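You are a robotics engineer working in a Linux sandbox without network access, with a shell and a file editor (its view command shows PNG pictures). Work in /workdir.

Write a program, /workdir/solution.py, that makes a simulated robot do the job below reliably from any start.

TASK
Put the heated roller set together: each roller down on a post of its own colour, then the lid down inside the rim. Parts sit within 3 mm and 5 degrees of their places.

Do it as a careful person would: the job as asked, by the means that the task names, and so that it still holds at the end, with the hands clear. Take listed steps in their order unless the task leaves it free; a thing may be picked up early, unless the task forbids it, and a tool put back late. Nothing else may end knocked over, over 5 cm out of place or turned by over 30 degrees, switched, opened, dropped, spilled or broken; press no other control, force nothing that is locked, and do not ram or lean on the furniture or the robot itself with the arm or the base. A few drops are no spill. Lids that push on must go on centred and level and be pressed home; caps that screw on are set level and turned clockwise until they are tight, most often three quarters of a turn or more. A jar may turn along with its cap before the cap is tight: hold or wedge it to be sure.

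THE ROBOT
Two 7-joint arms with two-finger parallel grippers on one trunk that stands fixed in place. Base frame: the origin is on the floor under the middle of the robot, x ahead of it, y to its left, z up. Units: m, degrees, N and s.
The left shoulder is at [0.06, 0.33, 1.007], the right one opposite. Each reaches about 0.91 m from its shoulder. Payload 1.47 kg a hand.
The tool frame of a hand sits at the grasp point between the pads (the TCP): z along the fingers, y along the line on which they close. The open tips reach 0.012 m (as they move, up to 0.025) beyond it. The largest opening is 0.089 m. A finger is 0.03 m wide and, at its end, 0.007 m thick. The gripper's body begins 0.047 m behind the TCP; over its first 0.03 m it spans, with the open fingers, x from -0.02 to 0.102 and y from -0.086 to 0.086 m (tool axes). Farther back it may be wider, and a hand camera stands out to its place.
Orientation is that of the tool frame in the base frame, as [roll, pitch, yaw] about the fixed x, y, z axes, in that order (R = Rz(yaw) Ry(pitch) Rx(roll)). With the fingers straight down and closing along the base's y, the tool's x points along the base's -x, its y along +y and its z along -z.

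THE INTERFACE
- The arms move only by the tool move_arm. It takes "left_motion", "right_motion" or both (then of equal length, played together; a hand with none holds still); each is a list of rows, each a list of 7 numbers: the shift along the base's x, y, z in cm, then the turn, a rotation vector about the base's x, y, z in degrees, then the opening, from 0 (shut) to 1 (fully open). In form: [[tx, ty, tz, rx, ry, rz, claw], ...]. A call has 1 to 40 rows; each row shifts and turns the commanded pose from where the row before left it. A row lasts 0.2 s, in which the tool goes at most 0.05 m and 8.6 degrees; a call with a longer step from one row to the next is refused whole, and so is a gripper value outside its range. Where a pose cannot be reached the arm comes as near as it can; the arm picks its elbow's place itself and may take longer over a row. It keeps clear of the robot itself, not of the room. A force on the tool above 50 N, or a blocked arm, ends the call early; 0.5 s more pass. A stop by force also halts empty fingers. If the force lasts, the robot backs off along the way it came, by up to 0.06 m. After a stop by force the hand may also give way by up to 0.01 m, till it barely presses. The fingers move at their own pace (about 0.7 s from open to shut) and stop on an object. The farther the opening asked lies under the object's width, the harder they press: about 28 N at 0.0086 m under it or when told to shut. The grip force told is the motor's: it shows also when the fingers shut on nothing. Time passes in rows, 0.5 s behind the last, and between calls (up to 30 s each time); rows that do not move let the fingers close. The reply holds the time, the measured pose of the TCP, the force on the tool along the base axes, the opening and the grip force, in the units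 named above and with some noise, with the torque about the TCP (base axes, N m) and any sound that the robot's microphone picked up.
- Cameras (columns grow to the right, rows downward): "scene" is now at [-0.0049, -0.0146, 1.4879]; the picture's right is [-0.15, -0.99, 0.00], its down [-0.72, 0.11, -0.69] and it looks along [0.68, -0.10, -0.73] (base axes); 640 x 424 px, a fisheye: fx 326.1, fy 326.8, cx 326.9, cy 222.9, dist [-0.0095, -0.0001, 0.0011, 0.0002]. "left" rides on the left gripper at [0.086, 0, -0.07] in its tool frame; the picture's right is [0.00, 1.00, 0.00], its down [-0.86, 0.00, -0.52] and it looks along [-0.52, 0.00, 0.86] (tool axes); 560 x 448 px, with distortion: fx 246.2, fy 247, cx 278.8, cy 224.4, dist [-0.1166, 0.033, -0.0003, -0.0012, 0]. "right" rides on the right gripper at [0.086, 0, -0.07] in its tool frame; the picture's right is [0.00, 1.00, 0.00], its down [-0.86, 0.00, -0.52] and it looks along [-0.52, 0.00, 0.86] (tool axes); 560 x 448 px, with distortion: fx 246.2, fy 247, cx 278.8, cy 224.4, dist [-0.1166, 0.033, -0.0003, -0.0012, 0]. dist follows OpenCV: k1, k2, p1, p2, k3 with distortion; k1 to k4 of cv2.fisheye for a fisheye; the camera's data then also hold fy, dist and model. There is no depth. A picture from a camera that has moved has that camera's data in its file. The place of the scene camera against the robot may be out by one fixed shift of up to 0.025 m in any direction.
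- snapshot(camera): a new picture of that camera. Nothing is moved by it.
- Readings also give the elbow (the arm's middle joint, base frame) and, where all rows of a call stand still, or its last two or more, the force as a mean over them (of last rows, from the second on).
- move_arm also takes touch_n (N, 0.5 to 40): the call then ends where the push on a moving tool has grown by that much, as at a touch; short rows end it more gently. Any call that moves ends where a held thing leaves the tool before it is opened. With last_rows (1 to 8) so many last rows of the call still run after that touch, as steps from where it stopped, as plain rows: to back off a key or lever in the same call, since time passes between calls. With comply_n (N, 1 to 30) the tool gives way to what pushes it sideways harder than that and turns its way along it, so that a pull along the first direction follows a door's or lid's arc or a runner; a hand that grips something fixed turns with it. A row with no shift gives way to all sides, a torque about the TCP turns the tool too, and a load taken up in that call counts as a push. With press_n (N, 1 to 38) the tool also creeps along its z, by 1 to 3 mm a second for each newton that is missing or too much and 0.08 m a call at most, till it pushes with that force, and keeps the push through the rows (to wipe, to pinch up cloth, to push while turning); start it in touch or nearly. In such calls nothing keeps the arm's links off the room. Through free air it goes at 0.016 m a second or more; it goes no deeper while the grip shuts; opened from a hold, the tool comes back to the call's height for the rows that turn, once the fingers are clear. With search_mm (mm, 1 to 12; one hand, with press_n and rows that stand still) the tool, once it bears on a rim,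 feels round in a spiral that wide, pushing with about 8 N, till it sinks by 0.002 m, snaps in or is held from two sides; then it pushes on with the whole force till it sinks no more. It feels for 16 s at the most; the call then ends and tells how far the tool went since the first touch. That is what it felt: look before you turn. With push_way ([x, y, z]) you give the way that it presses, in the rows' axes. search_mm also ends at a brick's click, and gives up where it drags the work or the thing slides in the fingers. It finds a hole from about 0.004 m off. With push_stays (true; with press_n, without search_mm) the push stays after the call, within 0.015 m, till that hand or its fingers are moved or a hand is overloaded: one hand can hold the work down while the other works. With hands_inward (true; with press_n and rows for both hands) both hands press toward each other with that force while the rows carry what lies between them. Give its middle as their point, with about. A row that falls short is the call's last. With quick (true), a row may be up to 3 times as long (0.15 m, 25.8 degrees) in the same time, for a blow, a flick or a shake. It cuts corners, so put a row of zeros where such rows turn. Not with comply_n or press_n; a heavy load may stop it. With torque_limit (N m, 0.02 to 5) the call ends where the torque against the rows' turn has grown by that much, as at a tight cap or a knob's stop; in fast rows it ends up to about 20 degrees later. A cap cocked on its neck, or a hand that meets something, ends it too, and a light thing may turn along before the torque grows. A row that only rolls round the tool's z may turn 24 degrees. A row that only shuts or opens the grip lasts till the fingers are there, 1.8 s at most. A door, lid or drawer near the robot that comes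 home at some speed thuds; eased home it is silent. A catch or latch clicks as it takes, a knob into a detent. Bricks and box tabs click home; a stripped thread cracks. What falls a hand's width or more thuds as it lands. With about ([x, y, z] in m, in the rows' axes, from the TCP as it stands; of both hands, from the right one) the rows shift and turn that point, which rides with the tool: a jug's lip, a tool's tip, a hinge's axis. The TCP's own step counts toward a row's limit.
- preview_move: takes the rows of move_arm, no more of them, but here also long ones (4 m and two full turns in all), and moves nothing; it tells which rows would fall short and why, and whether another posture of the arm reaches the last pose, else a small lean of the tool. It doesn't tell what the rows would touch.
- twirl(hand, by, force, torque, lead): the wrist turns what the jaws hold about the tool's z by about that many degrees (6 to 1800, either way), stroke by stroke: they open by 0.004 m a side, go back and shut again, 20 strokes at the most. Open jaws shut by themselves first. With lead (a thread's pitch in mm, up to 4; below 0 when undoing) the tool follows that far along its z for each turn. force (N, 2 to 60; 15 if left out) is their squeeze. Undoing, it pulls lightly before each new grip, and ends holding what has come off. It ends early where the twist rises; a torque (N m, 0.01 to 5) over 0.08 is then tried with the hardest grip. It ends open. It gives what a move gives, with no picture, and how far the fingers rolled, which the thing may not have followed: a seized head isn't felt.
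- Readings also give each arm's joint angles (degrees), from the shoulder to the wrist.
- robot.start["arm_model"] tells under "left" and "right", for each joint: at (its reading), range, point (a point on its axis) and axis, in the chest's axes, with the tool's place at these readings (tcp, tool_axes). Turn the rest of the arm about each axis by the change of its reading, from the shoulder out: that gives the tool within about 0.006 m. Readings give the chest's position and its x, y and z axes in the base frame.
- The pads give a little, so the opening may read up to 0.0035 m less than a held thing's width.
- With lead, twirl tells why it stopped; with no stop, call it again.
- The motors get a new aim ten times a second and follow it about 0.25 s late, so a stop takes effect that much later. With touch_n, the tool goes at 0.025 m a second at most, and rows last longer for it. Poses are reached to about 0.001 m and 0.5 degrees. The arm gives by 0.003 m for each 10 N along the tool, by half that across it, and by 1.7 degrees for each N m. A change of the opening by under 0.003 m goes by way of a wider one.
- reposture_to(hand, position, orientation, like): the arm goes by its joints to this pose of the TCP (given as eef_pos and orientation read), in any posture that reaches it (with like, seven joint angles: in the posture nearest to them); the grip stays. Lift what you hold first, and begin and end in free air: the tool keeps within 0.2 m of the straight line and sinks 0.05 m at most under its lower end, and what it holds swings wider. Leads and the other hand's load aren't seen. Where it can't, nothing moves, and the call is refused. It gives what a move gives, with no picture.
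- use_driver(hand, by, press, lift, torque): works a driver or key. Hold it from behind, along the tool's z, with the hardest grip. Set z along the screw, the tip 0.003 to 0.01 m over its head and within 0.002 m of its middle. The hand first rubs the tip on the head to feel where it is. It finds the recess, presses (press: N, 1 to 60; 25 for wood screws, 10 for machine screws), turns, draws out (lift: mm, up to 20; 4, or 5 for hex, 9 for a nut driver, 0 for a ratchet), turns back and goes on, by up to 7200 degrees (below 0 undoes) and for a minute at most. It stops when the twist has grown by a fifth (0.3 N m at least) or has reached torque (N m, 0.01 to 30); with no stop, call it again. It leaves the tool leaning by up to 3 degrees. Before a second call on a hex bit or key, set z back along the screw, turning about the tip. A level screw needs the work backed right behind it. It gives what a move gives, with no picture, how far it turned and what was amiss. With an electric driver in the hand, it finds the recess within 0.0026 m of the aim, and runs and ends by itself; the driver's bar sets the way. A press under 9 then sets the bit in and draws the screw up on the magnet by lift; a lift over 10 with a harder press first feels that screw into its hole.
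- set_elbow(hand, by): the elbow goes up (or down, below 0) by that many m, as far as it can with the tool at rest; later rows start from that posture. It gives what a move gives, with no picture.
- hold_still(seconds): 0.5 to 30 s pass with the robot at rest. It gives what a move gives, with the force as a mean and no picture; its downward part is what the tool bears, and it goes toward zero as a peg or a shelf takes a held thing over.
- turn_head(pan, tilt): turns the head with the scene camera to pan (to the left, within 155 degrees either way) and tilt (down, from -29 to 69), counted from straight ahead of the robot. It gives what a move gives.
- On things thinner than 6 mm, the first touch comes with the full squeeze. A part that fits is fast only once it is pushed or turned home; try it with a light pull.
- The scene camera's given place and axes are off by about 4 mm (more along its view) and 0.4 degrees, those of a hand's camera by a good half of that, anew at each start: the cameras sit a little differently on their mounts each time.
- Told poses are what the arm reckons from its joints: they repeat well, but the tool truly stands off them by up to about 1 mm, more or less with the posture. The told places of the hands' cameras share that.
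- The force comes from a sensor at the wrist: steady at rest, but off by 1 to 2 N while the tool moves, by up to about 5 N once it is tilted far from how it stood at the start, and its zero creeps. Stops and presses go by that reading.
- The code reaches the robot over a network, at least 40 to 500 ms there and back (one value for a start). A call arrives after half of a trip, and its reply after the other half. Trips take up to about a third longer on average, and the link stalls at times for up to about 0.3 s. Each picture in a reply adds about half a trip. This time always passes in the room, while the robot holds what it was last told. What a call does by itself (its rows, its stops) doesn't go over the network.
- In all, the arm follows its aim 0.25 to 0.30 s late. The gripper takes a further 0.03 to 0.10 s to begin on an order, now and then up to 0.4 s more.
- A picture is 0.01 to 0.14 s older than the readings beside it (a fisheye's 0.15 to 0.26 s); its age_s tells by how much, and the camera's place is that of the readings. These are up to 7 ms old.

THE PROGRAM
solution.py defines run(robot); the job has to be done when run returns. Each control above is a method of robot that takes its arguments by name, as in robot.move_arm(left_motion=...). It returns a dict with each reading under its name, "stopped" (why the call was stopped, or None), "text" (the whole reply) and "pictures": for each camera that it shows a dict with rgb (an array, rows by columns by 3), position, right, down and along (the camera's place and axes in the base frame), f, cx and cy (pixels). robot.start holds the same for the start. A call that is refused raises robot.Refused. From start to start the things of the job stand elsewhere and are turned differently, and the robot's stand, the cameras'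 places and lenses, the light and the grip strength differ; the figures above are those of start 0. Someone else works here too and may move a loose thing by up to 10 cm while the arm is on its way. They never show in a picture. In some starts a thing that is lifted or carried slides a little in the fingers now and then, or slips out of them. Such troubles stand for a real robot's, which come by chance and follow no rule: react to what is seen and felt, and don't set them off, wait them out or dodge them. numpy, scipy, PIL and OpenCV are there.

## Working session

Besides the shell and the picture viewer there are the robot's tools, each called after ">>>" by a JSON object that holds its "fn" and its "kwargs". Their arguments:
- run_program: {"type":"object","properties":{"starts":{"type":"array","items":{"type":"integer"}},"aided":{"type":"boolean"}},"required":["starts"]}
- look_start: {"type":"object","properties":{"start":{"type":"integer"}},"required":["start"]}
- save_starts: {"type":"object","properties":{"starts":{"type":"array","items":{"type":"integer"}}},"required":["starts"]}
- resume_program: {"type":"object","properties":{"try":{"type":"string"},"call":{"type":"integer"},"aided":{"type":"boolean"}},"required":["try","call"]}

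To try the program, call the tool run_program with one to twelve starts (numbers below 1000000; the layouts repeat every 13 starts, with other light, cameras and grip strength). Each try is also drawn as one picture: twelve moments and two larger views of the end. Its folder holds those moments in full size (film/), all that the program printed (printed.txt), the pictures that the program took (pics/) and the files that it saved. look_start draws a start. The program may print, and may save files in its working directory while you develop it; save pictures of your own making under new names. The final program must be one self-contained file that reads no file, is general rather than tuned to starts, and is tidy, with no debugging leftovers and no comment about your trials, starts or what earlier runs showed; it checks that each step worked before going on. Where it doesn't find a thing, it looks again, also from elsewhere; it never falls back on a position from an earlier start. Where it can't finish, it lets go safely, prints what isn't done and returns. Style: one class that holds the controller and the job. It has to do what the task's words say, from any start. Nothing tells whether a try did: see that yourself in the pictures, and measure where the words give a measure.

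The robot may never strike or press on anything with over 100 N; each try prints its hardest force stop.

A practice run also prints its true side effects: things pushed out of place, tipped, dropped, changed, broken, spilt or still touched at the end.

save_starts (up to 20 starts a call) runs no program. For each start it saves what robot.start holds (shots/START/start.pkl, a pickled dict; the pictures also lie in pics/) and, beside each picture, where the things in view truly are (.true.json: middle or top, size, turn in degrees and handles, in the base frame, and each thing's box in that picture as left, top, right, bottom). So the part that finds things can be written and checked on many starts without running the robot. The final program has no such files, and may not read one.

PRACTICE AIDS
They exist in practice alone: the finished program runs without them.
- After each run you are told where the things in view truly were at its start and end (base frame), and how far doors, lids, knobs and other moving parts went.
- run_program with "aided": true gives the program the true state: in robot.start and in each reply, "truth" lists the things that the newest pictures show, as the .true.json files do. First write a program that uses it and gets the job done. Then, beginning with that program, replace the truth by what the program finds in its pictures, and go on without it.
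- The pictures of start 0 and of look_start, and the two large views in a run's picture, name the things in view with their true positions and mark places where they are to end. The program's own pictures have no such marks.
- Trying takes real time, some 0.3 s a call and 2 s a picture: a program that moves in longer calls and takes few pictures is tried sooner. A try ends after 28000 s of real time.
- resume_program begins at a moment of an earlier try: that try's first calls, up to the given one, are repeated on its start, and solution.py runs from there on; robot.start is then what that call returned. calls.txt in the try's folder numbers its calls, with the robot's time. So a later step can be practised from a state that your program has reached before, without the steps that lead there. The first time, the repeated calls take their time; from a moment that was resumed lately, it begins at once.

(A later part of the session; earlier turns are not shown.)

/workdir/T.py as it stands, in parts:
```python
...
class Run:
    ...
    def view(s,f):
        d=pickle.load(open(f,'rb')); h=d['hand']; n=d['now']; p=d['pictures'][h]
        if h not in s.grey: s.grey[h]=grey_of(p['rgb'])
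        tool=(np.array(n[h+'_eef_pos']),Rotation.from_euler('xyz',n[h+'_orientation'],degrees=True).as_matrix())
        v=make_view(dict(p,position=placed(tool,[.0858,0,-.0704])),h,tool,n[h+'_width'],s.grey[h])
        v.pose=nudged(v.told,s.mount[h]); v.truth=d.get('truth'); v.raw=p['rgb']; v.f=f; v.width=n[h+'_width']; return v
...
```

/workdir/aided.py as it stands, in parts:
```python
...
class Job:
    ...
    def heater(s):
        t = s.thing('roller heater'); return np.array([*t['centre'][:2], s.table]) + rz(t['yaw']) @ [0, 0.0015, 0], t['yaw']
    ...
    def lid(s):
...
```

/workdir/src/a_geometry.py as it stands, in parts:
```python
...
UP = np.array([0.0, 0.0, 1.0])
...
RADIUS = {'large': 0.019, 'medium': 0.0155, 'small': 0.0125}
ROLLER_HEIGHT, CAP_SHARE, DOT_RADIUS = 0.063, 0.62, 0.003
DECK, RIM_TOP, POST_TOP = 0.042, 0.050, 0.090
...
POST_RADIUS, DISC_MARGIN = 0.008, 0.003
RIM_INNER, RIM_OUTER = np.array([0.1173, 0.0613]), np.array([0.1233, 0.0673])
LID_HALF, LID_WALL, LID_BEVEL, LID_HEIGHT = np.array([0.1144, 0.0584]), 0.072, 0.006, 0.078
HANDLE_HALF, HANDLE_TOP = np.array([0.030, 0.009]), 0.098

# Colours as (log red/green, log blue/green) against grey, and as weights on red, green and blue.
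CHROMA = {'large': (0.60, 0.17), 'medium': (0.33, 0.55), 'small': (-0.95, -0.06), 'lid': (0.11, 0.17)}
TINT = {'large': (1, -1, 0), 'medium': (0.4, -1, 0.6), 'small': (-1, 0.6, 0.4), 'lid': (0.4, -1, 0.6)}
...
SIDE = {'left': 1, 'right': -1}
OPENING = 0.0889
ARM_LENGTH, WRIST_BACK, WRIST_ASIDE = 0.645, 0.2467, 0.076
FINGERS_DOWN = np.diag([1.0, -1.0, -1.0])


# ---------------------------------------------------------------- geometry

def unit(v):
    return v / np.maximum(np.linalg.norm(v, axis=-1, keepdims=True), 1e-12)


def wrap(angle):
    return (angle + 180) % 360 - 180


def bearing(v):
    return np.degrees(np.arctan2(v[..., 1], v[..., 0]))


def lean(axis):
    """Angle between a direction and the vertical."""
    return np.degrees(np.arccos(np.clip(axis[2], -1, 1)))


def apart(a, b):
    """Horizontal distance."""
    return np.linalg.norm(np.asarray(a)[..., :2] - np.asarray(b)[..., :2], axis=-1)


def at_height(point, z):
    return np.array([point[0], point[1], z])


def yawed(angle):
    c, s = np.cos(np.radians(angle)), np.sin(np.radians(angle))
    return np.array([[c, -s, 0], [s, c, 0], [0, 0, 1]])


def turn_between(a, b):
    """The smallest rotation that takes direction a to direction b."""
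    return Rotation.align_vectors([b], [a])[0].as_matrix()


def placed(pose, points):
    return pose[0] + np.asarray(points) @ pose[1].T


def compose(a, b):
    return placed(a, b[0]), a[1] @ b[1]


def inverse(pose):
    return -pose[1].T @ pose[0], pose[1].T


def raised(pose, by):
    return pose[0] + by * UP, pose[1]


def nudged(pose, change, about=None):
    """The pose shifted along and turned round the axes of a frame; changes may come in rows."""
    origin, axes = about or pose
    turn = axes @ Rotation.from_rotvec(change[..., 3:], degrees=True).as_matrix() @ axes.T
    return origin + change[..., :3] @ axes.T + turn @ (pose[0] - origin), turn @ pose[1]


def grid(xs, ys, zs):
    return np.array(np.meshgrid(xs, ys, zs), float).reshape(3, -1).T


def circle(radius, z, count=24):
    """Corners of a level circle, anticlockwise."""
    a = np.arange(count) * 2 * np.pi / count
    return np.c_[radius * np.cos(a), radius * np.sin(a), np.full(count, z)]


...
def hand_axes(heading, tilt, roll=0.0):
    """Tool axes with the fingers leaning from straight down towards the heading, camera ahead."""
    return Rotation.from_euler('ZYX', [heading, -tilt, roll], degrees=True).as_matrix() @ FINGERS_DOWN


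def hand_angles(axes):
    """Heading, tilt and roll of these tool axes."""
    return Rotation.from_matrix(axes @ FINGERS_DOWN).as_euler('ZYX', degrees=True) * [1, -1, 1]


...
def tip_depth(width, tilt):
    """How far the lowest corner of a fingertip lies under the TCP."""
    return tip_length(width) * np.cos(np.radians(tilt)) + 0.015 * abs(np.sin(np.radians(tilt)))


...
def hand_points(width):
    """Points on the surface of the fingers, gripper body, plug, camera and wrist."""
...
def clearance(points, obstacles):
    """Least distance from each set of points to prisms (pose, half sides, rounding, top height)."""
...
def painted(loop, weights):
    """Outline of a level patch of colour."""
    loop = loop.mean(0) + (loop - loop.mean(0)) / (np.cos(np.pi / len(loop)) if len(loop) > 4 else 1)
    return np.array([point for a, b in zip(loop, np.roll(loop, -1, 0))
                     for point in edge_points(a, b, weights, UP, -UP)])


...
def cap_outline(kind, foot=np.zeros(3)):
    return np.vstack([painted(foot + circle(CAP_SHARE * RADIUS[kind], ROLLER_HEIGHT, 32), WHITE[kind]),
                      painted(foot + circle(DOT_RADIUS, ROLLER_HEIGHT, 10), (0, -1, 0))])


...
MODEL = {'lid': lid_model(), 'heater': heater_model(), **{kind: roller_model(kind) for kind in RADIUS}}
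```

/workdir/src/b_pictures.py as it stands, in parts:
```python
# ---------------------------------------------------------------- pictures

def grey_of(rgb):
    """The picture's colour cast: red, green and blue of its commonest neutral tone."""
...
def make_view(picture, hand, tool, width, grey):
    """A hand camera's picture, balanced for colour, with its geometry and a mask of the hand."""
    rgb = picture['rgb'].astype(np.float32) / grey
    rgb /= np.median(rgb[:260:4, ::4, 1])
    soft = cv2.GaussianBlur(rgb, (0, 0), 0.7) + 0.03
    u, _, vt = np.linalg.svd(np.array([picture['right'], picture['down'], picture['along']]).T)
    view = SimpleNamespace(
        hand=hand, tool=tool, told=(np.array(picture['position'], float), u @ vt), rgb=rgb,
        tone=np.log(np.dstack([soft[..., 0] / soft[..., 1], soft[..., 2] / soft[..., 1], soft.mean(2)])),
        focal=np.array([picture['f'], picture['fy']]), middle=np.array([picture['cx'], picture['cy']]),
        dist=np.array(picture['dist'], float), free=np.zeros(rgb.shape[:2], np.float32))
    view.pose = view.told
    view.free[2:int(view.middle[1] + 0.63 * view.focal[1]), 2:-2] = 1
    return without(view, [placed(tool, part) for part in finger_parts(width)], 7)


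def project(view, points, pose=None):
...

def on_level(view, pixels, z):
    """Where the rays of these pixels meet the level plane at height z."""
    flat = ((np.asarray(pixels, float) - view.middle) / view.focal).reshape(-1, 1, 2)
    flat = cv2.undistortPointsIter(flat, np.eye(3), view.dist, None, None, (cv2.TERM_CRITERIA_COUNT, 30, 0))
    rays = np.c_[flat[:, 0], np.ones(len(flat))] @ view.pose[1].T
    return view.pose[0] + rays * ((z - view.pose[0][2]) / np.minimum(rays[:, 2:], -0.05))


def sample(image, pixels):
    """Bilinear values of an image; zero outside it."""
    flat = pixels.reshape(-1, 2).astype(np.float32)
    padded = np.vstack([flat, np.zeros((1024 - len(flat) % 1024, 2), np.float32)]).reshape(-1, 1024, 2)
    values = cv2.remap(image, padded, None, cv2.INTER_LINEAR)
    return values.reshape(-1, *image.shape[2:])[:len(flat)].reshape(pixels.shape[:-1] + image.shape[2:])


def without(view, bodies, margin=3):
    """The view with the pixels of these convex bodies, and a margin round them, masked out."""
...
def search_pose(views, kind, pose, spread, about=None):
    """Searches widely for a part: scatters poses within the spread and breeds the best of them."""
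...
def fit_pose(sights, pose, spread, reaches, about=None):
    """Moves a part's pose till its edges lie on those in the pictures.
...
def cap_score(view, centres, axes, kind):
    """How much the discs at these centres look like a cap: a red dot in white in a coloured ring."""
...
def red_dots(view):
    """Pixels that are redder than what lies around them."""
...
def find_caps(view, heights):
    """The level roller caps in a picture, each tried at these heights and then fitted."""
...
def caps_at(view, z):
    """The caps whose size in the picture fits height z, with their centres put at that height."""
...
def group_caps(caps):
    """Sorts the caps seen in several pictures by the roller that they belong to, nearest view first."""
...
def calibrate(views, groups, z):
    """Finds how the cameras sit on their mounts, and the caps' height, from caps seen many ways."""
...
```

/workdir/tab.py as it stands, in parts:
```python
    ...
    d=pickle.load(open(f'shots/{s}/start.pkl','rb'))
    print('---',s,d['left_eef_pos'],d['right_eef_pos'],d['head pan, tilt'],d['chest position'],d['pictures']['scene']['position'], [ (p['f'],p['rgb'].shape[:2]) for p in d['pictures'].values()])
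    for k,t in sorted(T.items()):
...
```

```bash
cd /workdir && df -h . | tail -1 && python - <<'E'
s=open('src/a_geometry.py').read()
s=s.replace('''FINGERS_DOWN = np.diag([1.0, -1.0, -1.0])
''','''FINGERS_DOWN = np.diag([1.0, -1.0, -1.0])
CAMERA_AT = np.array([0.0858, 0.0, -0.0704])
ELBOW_UP = [20, -20, -28, 125, -10, 63, -5]
TOUCH = 6

# Where the hands look from, as x, y, height over the table, heading and tilt: two rounds.
STATIONS = [
    {'left': [(0.60, 0.22, 0.30, 0, 25), (0.62, 0.08, 0.26, -75, 25),
              (0.56, 0.02, 0.24, 35, 15), (0.68, -0.02, 0.22, -25, 45)],
     'right': [(0.60, -0.45, 0.30, 0, 25), (0.60, -0.12, 0.28, 80, 25),
               (0.58, -0.10, 0.24, -30, 15), (0.70, -0.12, 0.22, 20, 45)]},
    {'left': [(0.58, 0.48, 0.26, 20, 25), (0.74, 0.24, 0.22, 0, 40), (0.50, 0.12, 0.22, -90, 20)],
     'right': [(0.58, -0.62, 0.26, -20, 25), (0.74, -0.34, 0.22, 0, 40), (0.50, -0.24, 0.22, 90, 20)]}]
''')
open('src/a_geometry.py','w').write(s)
E
cat > src/c_parts.py <<'E'
# ---------------------------------------------------------------- finding the parts

def make_part(kind, pose):
    return SimpleNamespace(kind=kind, pose=pose, moves=0)


def body_of(part):
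    return placed(part.pose, MODEL[part.kind].corners)


def middle_of(roller):
    return placed(roller.pose, ROLLER_HEIGHT / 2 * UP)


def stands(part):
    return lean(part.pose[1][:, 2]) < 10


def prism_of(part):
    """The upright prism that holds a part, as an obstacle."""
    body = body_of(part)
    if part.kind in RADIUS and lean(part.pose[1][:, 2]) < 1:
        return (part.pose[0], np.eye(3)), np.zeros(2), RADIUS[part.kind], body[:, 2].max()
    centre, size, angle = cv2.minAreaRect(body[:, :2].astype(np.float32) * 1000)
    return (at_height(centre, 0) / 1000, yawed(angle)), np.array(size) / 2000, 0, body[:, 2].max()


def sound(fit, count, share=0.6):
    """Whether enough edge points bear a fit out."""
    return fit.count >= count and fit.share >= share


def find_heater(views, guess, seated, spread=None):
    """Fits the heater by its rim, discs and seated rollers; with a spread, searches for it first."""
    guesses = [guess]
    if spread is not None:
        origin, axes = search_pose(views, 'heater', guess, (*spread, 0, 0, 0, 90), (guess[0], np.eye(3)))
        guesses = [(origin, axes), (origin, axes @ yawed(180))]
    base = np.vstack([MODEL['heater'].fine] + [painted(foot + circle(RADIUS[kind] + DISC_MARGIN, 0), TINT[kind])
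                                               for i, (kind, foot) in enumerate(POSTS) if i not in seated])
    standing = [foot + (MODEL[kind].corners if i in seated else
                        np.vstack([circle(POST_RADIUS, z, 8) for z in (0, POST_TOP - DECK)]))
                for i, (kind, foot) in enumerate(POSTS)]
    fits = []
    for pose in guesses:
        for reaches in ((0.006, 0.003), (0.002, 0.0012)):
            sights = [(without(view, [placed(pose, body) for body in standing], 2), base) for view in views]
            if seated:
                sights += [(view, np.vstack([cap_outline(*POSTS[i])[::2] for i in seated])) for view in views]
            fit = fit_pose(sights, pose, (0.004, 0.004, 0.002, 0.1, 0.1, 2), reaches)
            pose = fit.pose
        fits.append(fit)
    return max(fits, key=lambda fit: fit.count)


def find_part(views, kind, guess, axes, slack, spread=None):
    """Fits a roller or the lid within the slack; with a spread, searches for it first.

    Slack and spread are three shifts along these axes and three turns round the part's middle.
    """
    middle = MODEL[kind].core.mean(0)
    if spread is not None:
        guess = search_pose(views, kind, guess, spread, (placed(guess, middle), axes))
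    return fit_pose([(view, MODEL[kind].fine) for view in views], guess, slack,
                    (0.005, 0.003, 0.0015, 0.001), (placed(guess, middle), axes))


def cap_end_up(views, kind, pose):
    """A roller's pose, turned end for end if its hole shows where its white cap should be."""
    other = compose(pose, (ROLLER_HEIGHT * UP, FINGERS_DOWN))
    evidence = 0.0
    for sign, end in ((1, pose), (-1, other)):
        for view in views:
            sight = view.pose[0] - placed(end, ROLLER_HEIGHT * UP)
            squareness = unit(sight) @ end[1][:, 2]
            inner, outer = (project(view, placed(end, circle(share * RADIUS[kind], ROLLER_HEIGHT, 12)))
                            for share in (0.42, 0.82))
            if squareness > 0.25 and sample(view.free, inner).min() > 0.9:
                lighter = np.median(sample(view.tone, inner)[:, 2]) - np.median(sample(view.tone, outer)[:, 2])
                evidence += sign * (lighter - 0.05) * squareness / (sight @ sight)
    return pose if evidence >= 0 else other


def find_held_cap(view, kind, guess):
    """The centre of a held roller's cap, or None if it doesn't show."""
    centre, eye = placed(guess, ROLLER_HEIGHT * UP), view.pose[0]
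    dots = red_dots(view)
    dots = dots[np.linalg.norm(dots - project(view, centre), axis=1) < 60]
    if not len(dots) or unit(eye - centre) @ guess[1][:, 2] < 0.5:
        return None
    centres = eye + rays(view, dots) * np.linalg.norm(centre - eye) * np.arange(0.9, 1.25, 0.1)[:, None, None]
    centre = centres.reshape(-1, 3)[cap_score(view, centres, guess[1], kind).argmax()]
    sight = centre, turn_between(UP, unit(eye - centre))
    fit = fit_pose([(view, cap_outline(kind, -ROLLER_HEIGHT * UP))], (centre, guess[1]),
                   (0.002, 0.002, 0.015, 6, 6, 0), (0.003, 0.0015, 0.001), sight)
    return fit.pose[0] if sound(fit, 26, 0.8) else None


def find_held_roller(view, kind, guess, cap):
    """Fits a held roller whose cap has been found, trying how far it may have swung in the fingers."""
    pivot, hanging = (cap, view.tool[1]), (cap - ROLLER_HEIGHT * guess[1][:, 2], guess[1])
    fits = [fit_pose([(view, MODEL[kind].fine)], nudged(hanging, np.array([0, 0, 0, 0, swing, 0]), pivot),
                     (0.001, 0.001, 0.001, 1, 4, 1), (0.004, 0.002, 0.001), pivot)
            for swing in (0, -7, 7, -14, 14, -21, 21)]
    best = max(fit.share for fit in fits)
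    return next(fit for fit in fits if fit.share > best - 0.06)


E
python - <<'E'
s=open('/workdir/src/b_pictures.py').read()
a=s.index('def on_level'); b=s.index('def sample')
s=s[:a]+'''def rays(view, pixels):
    flat = ((np.asarray(pixels, float) - view.middle) / view.focal).reshape(-1, 1, 2)
    flat = cv2.undistortPointsIter(flat, np.eye(3), view.dist, None, None, (cv2.TERM_CRITERIA_COUNT, 30, 0))
    return unit(np.c_[flat[:, 0], np.ones(len(flat))] @ view.pose[1].T)


def on_level(view, pixels, z):
    """Where the rays of these pixels meet the level plane at height z."""
    ways = rays(view, pixels)
    return view.pose[0] + ways * ((z - view.pose[0][2]) / np.minimum(ways[:, 2:], -0.05))


'''+s[b:]
open('/workdir/src/b_pictures.py','w').write(s)
E
cat > src/d_job.py <<'E'
# ---------------------------------------------------------------- the robot and its job

def require(condition, complaint):
    if not condition:
        raise RuntimeError(complaint)


class Job:
    """The controller of both arms, what is known of the table, and the steps of the job."""

    def __init__(self, robot):
        self.robot, self.now = robot, robot.start
        self.opening = dict.fromkeys(SIDE, OPENING)
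        self.shoulder = {hand: np.array(self.now['chest position']) + [0.06, 0.33 * SIDE[hand], 0] for hand in SIDE}
        self.camera_error = {hand: self.now['pictures'][hand]['position'] - placed(self.tool(hand), CAMERA_AT)
                             for hand in SIDE}
        self.mount, self.grey = None, {}
        self.hand = self.held = None
        self.table = self.spots = self.heater = self.lid = None
        self.rollers, self.seated, self.lid_on = [], set(), False

    # ------------------------------------------------------------ moving

    def tool(self, hand=None):
        hand = hand or self.hand
        turn = Rotation.from_euler('xyz', self.now[hand + '_orientation'], degrees=True)
        return np.array(self.now[hand + '_eef_pos']), turn.as_matrix()

    def width(self):
        return self.now[self.hand + '_width']

    def azimuth(self, hand, point):
        return bearing(point - self.shoulder[hand])

    def rows(self, hand, way, step, turn):
        """Rows from the measured pose through these poses; the wrist never turns through its stop."""
        def numbers(pose):
            angles, ahead = hand_angles(pose[1]), self.azimuth(hand, pose[0])
            return np.r_[pose[0], ahead + wrap(angles[0] - ahead), angles[1:]]

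        stops = [numbers(pose) for pose in [self.tool(hand), *way]]
        path = stops[:1]
        for a, b in zip(stops, stops[1:]):
            count = max(np.linalg.norm((b - a)[:3]) / step, np.linalg.norm((b - a)[3:]) / turn, 1)
            path += list(np.linspace(a, b, int(np.ceil(count)) + 1)[1:])
        return [[*(100 * (b - a)[:3]).tolist(),
                 *Rotation.from_matrix(hand_axes(*b[3:]) @ hand_axes(*a[3:]).T).as_rotvec(degrees=True).tolist(),
                 float(self.opening[hand] / OPENING)] for a, b in zip(path, path[1:])]

    def play(self, rows, **options):
        """Plays rows on the working hand, and checks that what it held is still there."""
        for first in range(0, len(rows), 40):
            self.now = self.robot.move_arm(**{self.hand + '_motion': rows[first:first + 40]}, **options)
            if self.now['stopped']:
                break
        if self.held and self.now['stopped']:
            stop = self.now['stopped']
            self.now = dict(self.robot.hold_still(seconds=0.5), stopped=stop)
        if self.held and self.width() < self.held.width - 0.008:
            kind, self.held = self.held.kind, None
            raise RuntimeError(f'the {NAME[kind]} slipped out of the fingers')

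    def move(self, way, step=0.04):
        """Moves through free air."""
        rows = self.rows(self.hand, way, min(step, 0.03) if self.held else step, 7.5)
        self.play(rows + [[0] * 6 + rows[-1][6:]])
        require(not self.now['stopped'], f"the arm was stopped: {self.now['stopped']}")
        miss = compose(inverse(way[-1]), self.tool())
        require(np.linalg.norm(miss[0]) < 0.008 and Rotation.from_matrix(miss[1]).magnitude() < 0.06,
                'the arm fell short')

    def feel(self, way):
        """Moves slowly till something is touched; tells how far over the last pose that was."""
        self.play(self.rows(self.hand, way, 0.005, 2.0), touch_n=TOUCH)
        return self.tool()[0][2] - way[-1][0][2]

    def grip(self, opening):
        self.opening[self.hand] = min(opening, OPENING)
        self.play([[0] * 6 + [float(self.opening[self.hand] / OPENING)]] * 3)

    def safe_height(self, *orientations):
        """The height of the TCP at which the hand and its load pass over everything."""
        if self.table is None:
            return self.tool()[0][2]
        top = max([self.table + DECK + ROLLER_HEIGHT] + [body_of(part)[:, 2].max() for part in self.loose()])
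        load = body_of(self.held) if self.held else np.zeros((1, 3))
        return top + 0.012 + max([0.055] + [-(load @ axes[2]).min() for axes in orientations])

    def rise(self):
        origin, axes = self.tool()
        if origin[2] < self.safe_height(axes) - 0.002:
            self.move([(at_height(origin, self.safe_height(axes)), axes)], 0.03)

    def travel(self, target):
        """Goes up, across and, where the target lies lower, down to it."""
        origin, axes = self.tool()
        halfway = hand_axes(0, (hand_angles(axes)[1] + hand_angles(target[1])[1]) / 2)
        z = self.safe_height(axes, halfway, target[1])
        way = [(at_height(origin, z), axes)] if origin[2] < z - 0.004 else []
        way += [(at_height(target[0], z), target[1])] if target[0][2] < z - 0.004 else []
        self.move(way + [target])

    def home(self, hand):
        return self.shoulder[hand] + [0.42, 0.09 * SIDE[hand], 0.02], hand_axes(0, 10)

    def take_posture(self):
        """Brings the working hand home with its elbow up and its camera facing outwards."""
        origin, axes = self.home(self.hand)
        angles = Rotation.from_matrix(axes).as_euler('xyz', degrees=True)
        try:
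            self.now = self.robot.reposture_to(hand=self.hand, position=origin.tolist(),
                                               orientation=angles.tolist(), like=ELBOW_UP)
        except self.robot.Refused:
            self.travel((origin, axes))

    def use(self, hand):
        """Makes this hand the working one, once the other is out of its way."""
        if self.hand not in (None, hand):
            self.travel(self.home(self.hand))
        self.hand = hand

    # ------------------------------------------------------------ looking

    def look(self):
        picture = self.robot.snapshot(camera=self.hand)['pictures'][self.hand]
        picture = dict(picture, position=picture['position'] - self.camera_error[self.hand])
        if self.hand not in self.grey:
            self.grey[self.hand] = grey_of(picture['rgb'])
        view = make_view(picture, self.hand, self.tool(), self.width(), self.grey[self.hand])
        if self.mount:
            view.pose = nudged(view.told, self.mount[self.hand])
        return view

    def look_round(self, point):
        """Close pictures of a place from three sides, as far as the working hand reaches."""
        views, ahead = [], self.azimuth(self.hand, point)
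        for turn, tilt in ((-60, 20), (0, 35), (60, 20)):
            axes = hand_axes(ahead + turn, tilt)
            origin = at_height(point - 0.07 * yawed(ahead + turn)[:, 0], self.safe_height(axes) + 0.02)
            for _ in range(12):
                if self.spare_reach(self.hand, origin, axes) < 0.015:
                    origin = origin - 0.02 * yawed(ahead)[:, 0]
            self.travel((origin, axes))
            views.append(self.look())
        return views

    def survey(self):
        """Looks over the table till every part is found; a second round looks from elsewhere."""
        views = []
        for stations in STATIONS:
            for hand in sorted(SIDE, key=lambda hand: hand != self.hand):
                self.use(hand)
                self.opening[hand] = OPENING
                for x, y, height, heading, tilt in stations[hand]:
                    z = self.home(hand)[0][2] if self.table is None else self.table + height
                    self.travel((np.array([x, y, z]), hand_axes(heading, tilt)))
                    views.append(self.look())
                    if self.table is None:
                        caps = find_caps(views[-1], np.arange(z - 0.36, z - 0.08, 0.015))
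                        if len(caps) >= 3:
                            self.table = np.median([cap.centre[2] for cap in caps]) - ROLLER_HEIGHT
            if self.table is not None and self.take_stock(views):
                return
            if self.heater:
                self.use(self.nearer_hand(self.heater.pose[0]))
                views += self.look_round(self.heater.pose[0])
                if self.take_stock(views):
                    return

    def take_stock(self, views):
        """Works out from the pictures where everything is; tells whether every part was found."""
        if self.mount is None:
            z = self.table + ROLLER_HEIGHT
            groups = [g for g in group_caps([cap for view in views for cap in caps_at(view, z)]) if len(g) > 2]
            if len(groups) < 3:
                return False
            self.mount, z = calibrate(views, groups, z)
            self.table = z - ROLLER_HEIGHT
            for view in views:
                view.pose = nudged(view.told, self.mount[view.hand])
        area = at_height(WORK_MIDDLE, self.table), np.eye(3)
        fit = find_heater(views, area, self.seated, WORK_HALF)
        if not sound(fit, 150):
            return False
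        self.heater = make_part('heater', fit.pose)
        self.lid = self.search_lid(views, area)
        self.rollers = []
        self.note_rollers(views)
        for kind in RADIUS:
            while self.missing(kind) > 0 and (stray := self.search_roller(views, kind, area[0])):
                self.rollers.append(stray)
        if self.spots is None:
            corners = np.vstack([body_of(part) for part in [self.heater, *self.loose()]])
            low, high = corners.min(0) + 0.03, corners.max(0) - 0.03
            self.spots = grid(np.arange(low[0], high[0], 0.025), np.arange(low[1], high[1], 0.025), [self.table])
        return self.lid is not None and all(self.missing(kind) <= 0 for kind in RADIUS)

    def search_lid(self, views, area):
        """Searches for the lid flat on the table, and then lying anyhow on or against the heater."""
        seated = [body_of(self.on_post(i)) for i in self.seated]
        fit = find_part([without(view, [body_of(self.heater), *seated]) for view in views], 'lid', area,
                        np.eye(3), FLAT, (*WORK_HALF, 0, 0, 0, 90))
        if not sound(fit, 60, 0.8):
            askew = find_part(views, 'lid', raised(self.heater.pose, 0.055), self.heater.pose[1],
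                              ANYHOW, (0.2, 0.18, 0.055, 35, 30, 90))
            fit = max(fit, askew, key=lambda fit: fit.count * fit.share)
        return make_part('lid', fit.pose) if sound(fit, 40, 0.5) else None

    def search_roller(self, views, kind, middle):
        """Searches for a roller whose cap isn't seen upright: lying, upside down or on the heater."""
        known = [body_of(part) for part in self.loose() + [self.on_post(i) for i in self.seated]]
        discs = [placed(self.heater.pose, foot + circle(RADIUS[kind] + DISC_MARGIN, 0))
                 for i, (own, foot) in enumerate(POSTS) if own == kind and i not in self.seated]
        views = [without(view, known) for view in views]
        beside = [without(view, discs) for view in views]
        lying = middle + [-ROLLER_HEIGHT / 2, 0, RADIUS[kind]], turn_between(UP, [1, 0, 0])
        fits = [find_part(beside, kind, lying, np.eye(3), FLAT, (*WORK_HALF, 0, 0, 0, 180)),
                find_part(beside, kind, (middle, np.eye(3)), np.eye(3), FLAT, (*WORK_HALF, 0, 0, 0, 0))]
        if not any(sound(fit, 40, 0.75) for fit in fits):
            fits.append(find_part(views, kind, raised(self.heater.pose, 0.04), self.heater.pose[1],
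                                  ANYHOW, (0.16, 0.11, 0.06, 130, 130, 0)))
        fit = max(fits, key=lambda fit: fit.count * fit.share)
        return make_part(kind, cap_end_up(views, kind, fit.pose)) if sound(fit, 40, 0.5) else None

    def note_rollers(self, views):
        """Brings the seated and the standing rollers up to date with these pictures."""
        def shown(part):
            ring = placed(part.pose, circle(CAP_SHARE * RADIUS[part.kind], ROLLER_HEIGHT, 8))
            return any(sample(view.free, project(view, ring)).min() > 0.9
                       and lean(unit(view.pose[0] - ring[0])) < 35
                       and np.linalg.norm(view.pose[0] - ring[0]) < 0.32 for view in views)

        views = [without(view, [body_of(self.lid)]) if self.lid else view for view in views]
        caps = [cap for view in views for cap in caps_at(view, self.heater.pose[0][2] + DECK + ROLLER_HEIGHT)]
        for i in range(len(POSTS)):
            place = self.on_post(i)
            if any(cap.kind == place.kind and apart(cap.centre, place.pose[0]) < 0.005 for cap in caps):
                self.seated.add(i)
        views = [without(view, [body_of(self.on_post(i)) for i in self.seated], 0) for view in views]
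        unmatched = list(self.rollers)
        for cap, *_ in group_caps([cap for view in views for cap in caps_at(view, self.table + ROLLER_HEIGHT)]):
            pose = at_height(cap.centre, self.table), np.eye(3)
            same = [part for part in self.rollers
                    if part.kind == cap.kind and apart(middle_of(part), cap.centre) < 0.018]
            if same:
                same[0].pose = pose
                unmatched = [part for part in unmatched if part is not same[0]]
            elif np.all(np.abs(cap.centre - WORK_MIDDLE)[:2] < WORK_HALF) \
                    and clearance(cap.centre[None] * [1, 1, 0], [prism_of(self.heater)]) > 0:
                self.rollers.append(make_part(cap.kind, pose))
        for part in unmatched:
            if stands(part) and part.pose[0][2] < self.table + 0.01 and shown(part):
                self.forget(part)
        return caps

    def track_heater(self, view):
        """Measures the heater anew; where it has been moved, looks round for it."""
        def clear(view):
            hides = self.held and self.held.kind != 'lid'
            return without(view, [placed(view.tool, body_of(self.held))]) if hides else view

        fit = find_heater([clear(view)], self.heater.pose, self.seated)
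        if not sound(fit, 40, 0.7) or apart(fit.pose[0], self.heater.pose[0]) > 0.005:
            self.rise()
            views = [clear(view) for view in self.look_round(self.heater.pose[0])]
            fit = find_heater(views, self.heater.pose, self.seated, (0.14, 0.14))
            require(sound(fit, 100), 'the heater is not where it was')
        self.heater.pose = fit.pose

    def measure_load(self, view, clear_behind):
        """Measures how the held part sits in the hand; tells whether that is now known.

        A roller's lower end can only be made out against the bare table. Elsewhere its cap shows
        whether it has moved since.
        """
        held, guess = self.held, compose(view.tool, self.held.pose)
        slack = (0.004, 0.003, 0.004, 1, 3, 1.5)
        if held.kind == 'lid':
            fit = find_part([view], 'lid', guess, view.tool[1], slack)
            if not sound(fit, 30, 0.8):
                fit = max(fit, find_part([view], 'lid', guess, view.tool[1], slack, (0.02, 0.003, 0.016, 2, 25, 3)),
                          key=lambda fit: fit.count)
        elif (cap := find_held_cap(view, held.kind, guess)) is None:
            fit = find_part([view], held.kind, guess, view.tool[1], slack)
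        elif clear_behind:
            fit, held.cap = find_held_roller(view, held.kind, guess, cap), project(view, cap)
        else:
            return held.cap is not None and np.linalg.norm(project(view, cap) - held.cap) < 1.0
        if sound(fit, 22, 0.65):
            held.pose = compose(inverse(view.tool), fit.pose)
        return sound(fit, 22, 0.65)

    # ------------------------------------------------------------ what is known

    def loose(self):
        return self.rollers + ([self.lid] if self.lid else [])

    def forget(self, part):
        self.rollers = [other for other in self.rollers if other is not part]
        self.lid = None if part is self.lid else self.lid

    def on_post(self, i):
        kind, foot = POSTS[i]
        return make_part(kind, compose(self.heater.pose, (foot, np.eye(3))))

    def free_posts(self, kind):
        return [i for i, (own, _) in enumerate(POSTS) if own == kind and i not in self.seated]

    def missing(self, kind):
        return len(self.free_posts(kind)) - sum(part.kind == kind for part in self.rollers)

    def obstacles(self, but=None):
        """Everything on the table as prisms, but for one part."""
        pose, z = self.heater.pose, self.heater.pose[0][2]
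        prisms = [prism_of(part) for part in self.loose() if part is not but] + [(pose, RIM_OUTER, 0, z + DECK)]
        for across in np.eye(3)[:2]:
            half = np.where(across[:2], (RIM_OUTER - RIM_INNER) / 2, RIM_OUTER)
            offset = across * np.r_[(RIM_OUTER + RIM_INNER) / 2, 0]
            prisms += [(compose(pose, (sign * offset, np.eye(3))), half, 0, z + RIM_TOP) for sign in (1, -1)]
        return prisms + [prism_of(self.on_post(i)) if i in self.seated else
                         (self.on_post(i).pose, np.zeros(2), POST_RADIUS, z + POST_TOP) for i in range(len(POSTS))]

    # ------------------------------------------------------------ planning

    def nearer_hand(self, point):
        return min(SIDE, key=lambda hand: apart(point, self.shoulder[hand]))

    def spare_reach(self, hand, origins, axes):
        """How much farther the arm could stretch at these tool poses."""
        back = self.shoulder[hand] - origins + WRIST_BACK * axes[..., 2]
        along = (back * axes[..., 2]).sum(-1)
        across = np.sqrt(np.maximum((back * back).sum(-1) - along ** 2, 0))
        return ARM_LENGTH - np.hypot(along, across - WRIST_ASIDE)

    def cheapest(self, hand, origins, axes, costs, opening, obstacles):
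        """Index and cost of the best tool pose, weighing reach, wrist turn and room for the hand."""
        above = origins * [1, 1, 0] + np.maximum(origins[:, 2:] + 0.07, self.table + 0.175) * UP
        spare = np.minimum(self.spare_reach(hand, origins, axes), self.spare_reach(hand, above, axes))
        twist = np.abs(wrap(bearing(axes[..., 1]) + 90 - self.azimuth(hand, origins)))
        costs = np.where((spare < 0.005) | (twist > 130), np.inf,
                         costs + 60 * np.maximum(0.03 - spare, 0) + (twist / 60) ** 2)
        order, points, best = np.argsort(costs), hand_points(opening), (0, np.inf)
        for batch in np.split(order, range(16, len(order), 16))[:25]:
            if costs[batch[0]] >= best[1]:
                break
            cloud = origins[batch, None] + points @ axes[batch].transpose(0, 2, 1)
            room = clearance(cloud, obstacles)
            total = np.where((room < 0.0015) | (cloud[..., 2].min(1) < self.table + 0.001), np.inf,
                             costs[batch] + 300 * np.maximum(0.012 - room, 0))
            best = min(best, (batch[total.argmin()], total.min()), key=lambda pair: pair[1])
        return best

    def roller_grasps(self, roller, hand):
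        """For each tilt the best grasp of a roller, as cost, tool pose, opening and width."""
        axis, width, obstacles = roller.pose[1][:, 2], 2 * RADIUS[roller.kind], self.obstacles(roller)
        floor = max(body_of(roller)[:, 2].min(), self.table) + 0.0025
        if abs(axis[2]) > 0.93:
            headings = self.azimuth(hand, roller.pose[0]) + np.arange(-90, 91, 7.5)
            places = [(ROLLER_HEIGHT - 0.007 if axis[2] > 0 else 0.007, 0)]
        else:
            headings = bearing(axis) + np.array([0, 180])
            places = [(0.047, 0), (0.038, 0.5), (0.028, 2), (0.016, 3)]
        for tilt in range(15, 56, 5) if stands(roller) else range(-35, 56, 5):
            axes = np.array([hand_axes(heading, tilt) for heading in headings for _ in places])
            origins = placed(roller.pose, [along * UP for _ in headings for along, _ in places])
            back = np.maximum(floor + tip_depth(width, tilt) - origins[:, 2:], 0) / np.cos(np.radians(tilt))
            origins = origins - back * axes[..., 2]
            for extra, penalty in ((0.024, 0), (0.010, 2)):
                costs = np.tile([cost + penalty for _, cost in places], len(headings))
                i, cost = self.cheapest(hand, origins, axes, costs, width + extra, obstacles)
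                if cost < np.inf:
                    yield cost, (origins[i], axes[i]), width + extra, width
                    break

    def lid_grasps(self, lid, hand):
        """The grasps of the handle, across it or at need along it, in the same form."""
        for heading in (0, 90, 180, 270):
            width = 2 * HANDLE_HALF[0 if heading % 180 else 1]
            for tilt in range(0, 46, 5):
                height = LID_HEIGHT + 0.003 + tip_depth(width, tilt)
                tool = compose(lid.pose, (height * UP, hand_axes(heading, tilt)))
                penalty = (4 if heading % 180 else 0) + ((tilt - 18) / 15) ** 2
                _, cost = self.cheapest(hand, tool[0][None], tool[1][None], penalty, width + 0.028, [])
                if cost < np.inf:
                    yield cost, tool, width + 0.028, width

    def roller_places(self, roller, hand, held, posts=True):
        """The best place for a roller held like this: a post, else upright or lying on the table."""
        axis, middle, radius = held[1][:, 2], placed(held, ROLLER_HEIGHT / 2 * UP), RADIUS[roller.kind]
        upright, obstacles = np.degrees(np.arctan2(axis[0], -axis[2])), self.obstacles(roller)
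        room = clearance(self.spots[:, None], obstacles)
        spots, room = self.spots[room > 0.04], room[room > 0.04]
        far = apart(spots, self.shoulder[self.nearer_hand(self.heater.pose[0])])
        costs = (6 + 5 * roller.moves + 60 * np.maximum(0.08 - room, 0) + 2 * apart(spots, roller.pose[0])
                 + np.clip(40 * (far - 0.70), 0, 4))
        free = self.free_posts(roller.kind) if posts and 5 < upright < 52 else []
        steep = ((upright - 25) / 15) ** 2 + 9 * (upright > 38)
        choices = [(i, UP, upright, self.on_post(i).pose[0][None], ROLLER_HEIGHT / 2, np.array([steep]), 0.006)
                   for i in free]
        choices += [(None, UP, upright, spots, ROLLER_HEIGHT / 2, costs, 0.02)]
        choices += [(None, np.array([sign, 0, 0]), wrap(upright - 90 * sign), spots, radius, costs + 12, 0.02)
                    for sign in (1, -1) if not stands(roller)]
        best = SimpleNamespace(cost=np.inf)
        for post, way, tilt, feet, height, costs, extra in choices:
            if not (-43 < tilt < 63 and len(feet) and costs.min() < best.cost):
                continue
            level = turn_between(hand_axes(0, tilt) @ axis, way) @ hand_axes(0, tilt)
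            headings = np.arange(-180, 180, 7.5)
            axes = np.tile([yawed(heading) @ level for heading in headings], (len(feet), 1, 1))
            feet, costs = np.repeat(feet, len(headings), axis=0), np.repeat(costs, len(headings))
            if way is not UP:
                costs = costs + (wrap(bearing(-axes @ axis) - self.azimuth(hand, feet)) / 35) ** 2
            origins = feet + height * UP - axes @ middle
            i, cost = self.cheapest(hand, origins, axes, costs, 2 * radius + extra, obstacles)
            if cost < best.cost:
                best = SimpleNamespace(cost=cost, tool=(origins[i], axes[i]), post=post,
                                       opening=2 * radius + extra, in_heater=post is not None)
        return best

    def lid_places(self, hand, held, width):
        """The better way round to set the lid, held like this, into the rim."""
        tools = [compose(compose(self.heater.pose, (DECK * UP, yawed(turn))), inverse(held)) for turn in (0, 180)]
        i, cost = self.cheapest(hand, *map(np.array, zip(*tools)), 0, width, [])
        return SimpleNamespace(cost=cost, tool=tools[i], post=None, opening=width + 0.02, in_heater=True)

    def place_for(self, part, hand, held, width, posts=True):
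        if part.kind == 'lid':
            return self.lid_places(hand, held, width)
        return self.roller_places(part, hand, held, posts)

    def plan(self, parts):
        """The cheapest way of taking one of these parts a step on that the arm confirms, or None."""
        plans = []
        for part in parts:
            for hand in SIDE:
                grasps = self.lid_grasps if part.kind == 'lid' else self.roller_grasps
                for cost, tool, opening, width in grasps(part, hand):
                    place = self.place_for(part, hand, compose(inverse(tool), part.pose), width)
                    if place.cost < np.inf:
                        plans.append(SimpleNamespace(cost=cost + place.cost + 0.5 * (hand != self.hand), part=part,
                                                     hand=hand, tool=tool, opening=opening, width=width, place=place))
        for plan in sorted(plans, key=lambda plan: plan.cost)[:12]:
            self.use(plan.hand)
            over = [(at_height(tool[0], max(tool[0][2] + 0.07, self.table + 0.175)), tool[1])
                    for tool in (plan.tool, plan.place.tool)]
            rows = self.rows(plan.hand, [over[0], plan.tool, *over, plan.place.tool], 0.1, 20)
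            if 'every row is in reach' in self.robot.preview_move(**{plan.hand + '_motion': rows[:40]})['text']:
                return plan
        return None

    # ------------------------------------------------------------ the steps

    def pick(self, plan):
        """Looks at the part from close by, grips it and lifts it. False if it has been moved."""
        part, before = plan.part, plan.part.pose
        self.opening[self.hand] = min(plan.opening, OPENING)
        hover = max(plan.tool[0][2] + 0.05, self.safe_height(plan.tool[1]) - 0.03)
        self.travel((at_height(plan.tool[0], hover), plan.tool[1]))
        view = self.look()
        if part.kind != 'lid':
            short = sum(max(self.missing(kind), 0) for kind in RADIUS)
            self.note_rollers([view])
            require(sum(max(self.missing(kind), 0) for kind in RADIUS) <= short, 'a roller is not where it was')
        if part.kind == 'lid' or not stands(part) or part.pose[0][2] > self.table + 0.01:
            flat = body_of(part)[:, 2].min() < self.table + 0.003 and abs(lean(part.pose[1][:, 2]) % 90 - 45) > 43
            fit = find_part([view], part.kind, part.pose, np.eye(3), FLAT if flat else ANYHOW)
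            require(sound(fit, 15, 0.5), f'the {NAME[part.kind]} is not where it was')
            part.pose = fit.pose
        tool = compose(part.pose, compose(inverse(before), plan.tool))
        if part.kind != 'lid':
            turn = turn_between(before[1][:, 2], part.pose[1][:, 2])
            tool = part.pose[0] + turn @ (plan.tool[0] - before[0]), turn @ plan.tool[1]
        if all(other is not part for other in self.loose()) or apart(tool[0], plan.tool[0]) > 0.006:
            return False
        others = self.obstacles(part) if part.kind != 'lid' else []
        if clearance(placed(tool, hand_points(plan.opening)), others) < -0.001:
            return False
        require(self.feel([(at_height(tool[0], hover - 0.005), tool[1]), tool]) < 0.004,
                'the fingers met something on their way down')
        self.grip(0)
        if abs(self.width() - plan.width) > 0.005:
            self.grip(plan.opening)
            raise RuntimeError(f'the fingers did not close on the {NAME[part.kind]}')
        self.held = SimpleNamespace(kind=part.kind, pose=compose(inverse(self.tool()), part.pose), part=part,
                                    width=self.width(), cap=None, taken_at=self.tool())
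        self.forget(part)
        self.rise()
        return True

    def deliver(self):
        """Carries the held part to its place, measures both again there, and sets it down."""
        held = self.held
        known = self.measure_load(self.look(), True)
        misses = 0
        for _ in range(8):
            require(known or held.kind != 'lid', 'the lid cannot be made out in the hand')
            place = self.place_for(held.part, self.hand, held.pose, held.width,
                                   known and held.cap is not None and misses < 2)
            require(place.cost < np.inf, f'there is no place in reach for the {NAME[held.kind]}')
            self.travel((at_height(place.tool[0], self.safe_height(place.tool[1])), place.tool[1]))
            if not place.in_heater:
                return self.set_on_table(place)
            goal = compose(inverse(self.heater.pose), compose(place.tool, held.pose))
            for gap in (0.014, -0.003) if held.kind == 'lid' else (-0.003,):
                view = self.look()
                known = self.measure_load(view, False)
                self.track_heater(view)
                tool = compose(compose(self.heater.pose, goal), inverse(held.pose))
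                if not known or apart(tool[0], self.tool()[0]) > 0.006:
                    break
                short = self.feel([(at_height(tool[0], self.tool()[0][2] - 0.003), tool[1]), raised(tool, gap)])
                if short + min(gap, 0) > (0.0025 if held.kind == 'lid' else 0.02):
                    misses += 1
                    break
            else:
                return self.let_go_in_heater(place)
            self.rise()
            if held.kind != 'lid' and not known:
                self.travel((at_height(held.taken_at[0], self.safe_height(held.taken_at[1])), held.taken_at[1]))
                known = self.measure_load(self.look(), True)
        raise RuntimeError(f'the {NAME[held.kind]} would not go in')

    def let_go(self, opening):
        self.held = None
        self.grip(opening)
        self.rise()

    def set_on_table(self, place):
        """Sets the held roller on a free spot, from where it can be gripped better."""
        held, tool = self.held, place.tool
        pose, view = compose(tool, held.pose), self.look()
        self.note_rollers([without(view, [placed(view.tool, body_of(held))])])
        self.measure_load(view, True)
        now = compose(tool, held.pose)
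        tool = raised(tool, self.table - placed(now, MODEL[held.kind].corners)[:, 2].min())
        tool = tool[0], turn_between(now[1][:, 2], pose[1][:, 2]) @ tool[1]
        require(clearance(placed(pose, MODEL[held.kind].corners), self.obstacles()) > 0.005, 'the spot is taken')
        self.move([(at_height(tool[0], self.tool()[0][2]), tool[1])])
        require(self.feel([raised(tool, -0.006)]) < 0.018, 'the roller met something on its way down')
        origin = compose(self.tool(), held.pose)[0]
        held.part.pose, held.part.moves = (at_height(origin, pose[0][2]), pose[1]), held.part.moves + 1
        self.rollers.append(held.part)
        self.let_go(place.opening)

    def let_go_in_heater(self, place):
        """Lets go of a part that has gone down, and sees whether it sits as it should."""
        kind, pose = self.held.kind, compose(self.tool(), self.held.pose)
        self.let_go(place.opening)
        self.grip(OPENING)
        view = self.look()
        if kind != 'lid':
            self.note_rollers([view])
            require(place.post in self.seated, f'the {NAME[kind]} is not seen on its post')
            return
        self.track_heater(view)
        fit = find_part([view], 'lid', pose, pose[1], (0.004, 0.004, 0.005, 3, 2, 1.5))
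        require(sound(fit, 25), 'the lid is not seen on the heater')
        self.lid = make_part('lid', fit.pose)
        offset = placed(inverse(self.heater.pose), fit.pose[0]) - DECK * UP
        self.lid_on = abs(offset[2]) < 0.0022 and np.linalg.norm(offset[:2]) < 0.003

    def put_back(self):
        """Sets whatever is held down where it was picked up."""
        held = self.held
        self.travel((at_height(held.taken_at[0], self.safe_height(held.taken_at[1])), held.taken_at[1]))
        self.feel([raised(held.taken_at, -0.004)])
        self.let_go(held.width + 0.012)

    def get_clear(self):
        """Empties the working hand and brings it home, as far as that can be done."""
        for step in (self.put_back, self.set_down_here, self.rise, self.take_posture):
            try:
                if self.held or step in (self.rise, self.take_posture):
                    step()
            except (RuntimeError, self.robot.Refused) as trouble:
                print('While getting clear:', trouble)

    def set_down_here(self):
        origin, axes = self.tool()
        self.feel([(at_height(origin, self.table), axes)])
        self.let_go(self.held.width + 0.012)

    def advance(self):
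        """Takes one part a step on, in the order of the leaflet. False if there is none to take."""
        if len(self.seated) < len(POSTS):
            choices = [[part for part in self.rollers if part.kind == kind and self.free_posts(kind)]
                       for kind in RADIUS]
        else:
            choices = [[self.lid] if self.lid else []]
        for parts in choices:
            if plan := self.plan(parts):
                if self.pick(plan):
                    self.deliver()
                return True
        return False

    def run(self):
        for self.hand in ('right', 'left'):
            self.get_clear()
        surveyed, idle = False, 0
        for _ in range(45):
            try:
                if not surveyed:
                    self.survey()
                surveyed = self.heater is not None and self.advance()
                idle = 0 if surveyed else idle + 1
            except (RuntimeError, self.robot.Refused) as trouble:
                print('Looking again, because', trouble)
                surveyed = False
                self.get_clear()
            if self.lid_on or idle > 2:
                break
        self.get_clear()
        for kind in RADIUS:
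            if self.free_posts(kind):
                print(f'Not done: {len(self.free_posts(kind))} of the {kind} rollers not on a post.')
        print('The set is put together.' if self.lid_on else 'Not done: the lid is not down inside the rim.')


def run(robot):
    Job(robot).run()
E
python - <<'E'
s=open('/workdir/src/a_geometry.py').read()
s=s.replace('''
# Colours as''','''NAME = {'lid': 'lid', **{kind: kind + ' roller' for kind in RADIUS}}

# The area that is searched, and how far a fit may move a part that lies flat or anyhow.
WORK_MIDDLE, WORK_HALF = np.array([0.70, -0.10, 0.0]), (0.30, 0.68)
FLAT, ANYHOW = (0.004, 0.004, 0.001, 0.1, 0.1, 4), (0.004, 0.004, 0.004, 4, 4, 4)

# Colours as''')
open('/workdir/src/a_geometry.py','w').write(s)
import pickle
st=pickle.load(open('/workdir/shots/6/start.pkl','rb')); print([k for k in st], type(st['pictures']['left']['position']))
E
head -c 900 runs/007_start6/calls.txt; ls runs/007_start6/pics | head -8
```

```text
/dev/vda        252G  2.5G   79G   4% /
['stopped', 'text', 'time', 'left_eef_pos', 'left_orientation', 'left_force', 'left_wrist_torque', 'left_width', 'left_grasp_force', 'left_joint angles', 'left_elbow', 'right_eef_pos', 'right_orientation', 'right_force', 'right_wrist_torque', 'right_width', 'right_grasp_force', 'right_joint angles', 'right_elbow', 'chest position', 'chest axes', 'head pan, tilt', 'pictures', 'arm_model'] <class 'numpy.ndarray'>
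1 5.9 s move_arm
2 11.7 s move_arm
3 14.0 s move_arm
4 14.1 s snapshot
5 17.1 s move_arm
6 17.3 s snapshot
7 21.2 s move_arm
8 21.4 s snapshot
9 24.1 s move_arm
10 24.3 s snapshot
11 28.0 s move_arm
12 29.8 s move_arm
13 29.9 s snapshot
14 33.1 s move_arm
15 33.2 s snapshot
16 37.2 s move_arm
17 37.4 s snapshot
18 40.1 s move_arm
19 40.2 s snapshot
20 47.0 s move_arm
21 47.2 s snapshot
22 48.9 s move_arm
23 50.8 s move_arm
24 52.5 s move_arm
25 52.6 s snapshot
26 54.7 s move_arm
27 54.9 s snapshot
28 56.0 s move_arm
29 59.5 s move_arm
30 61.2 s move_arm
31 62.7 s move_arm
32 62.9 s snapshot
33 66.6 s move_arm
34 66.8 s snapshot
35 68.5 s move_arm
36 70.5 s move_arm
37 72.2 s move_arm
38 72.3 s snapshot
39 74.5 s move_arm
40 74.6 s snapshot
41 75.8 s move_arm
42 78.3 s move_arm
43 80.0 s move_arm
44 81.3 s move_arm
45 81.5 s snapshot
46 89.9 s move_arm
47 90.0 s snapshot
48 91.8 s move_ar000_left.json
000_left.png
000_right.json
000_right.png
000_scene.json
000_scene.png
006_left.json
006_left.png
```

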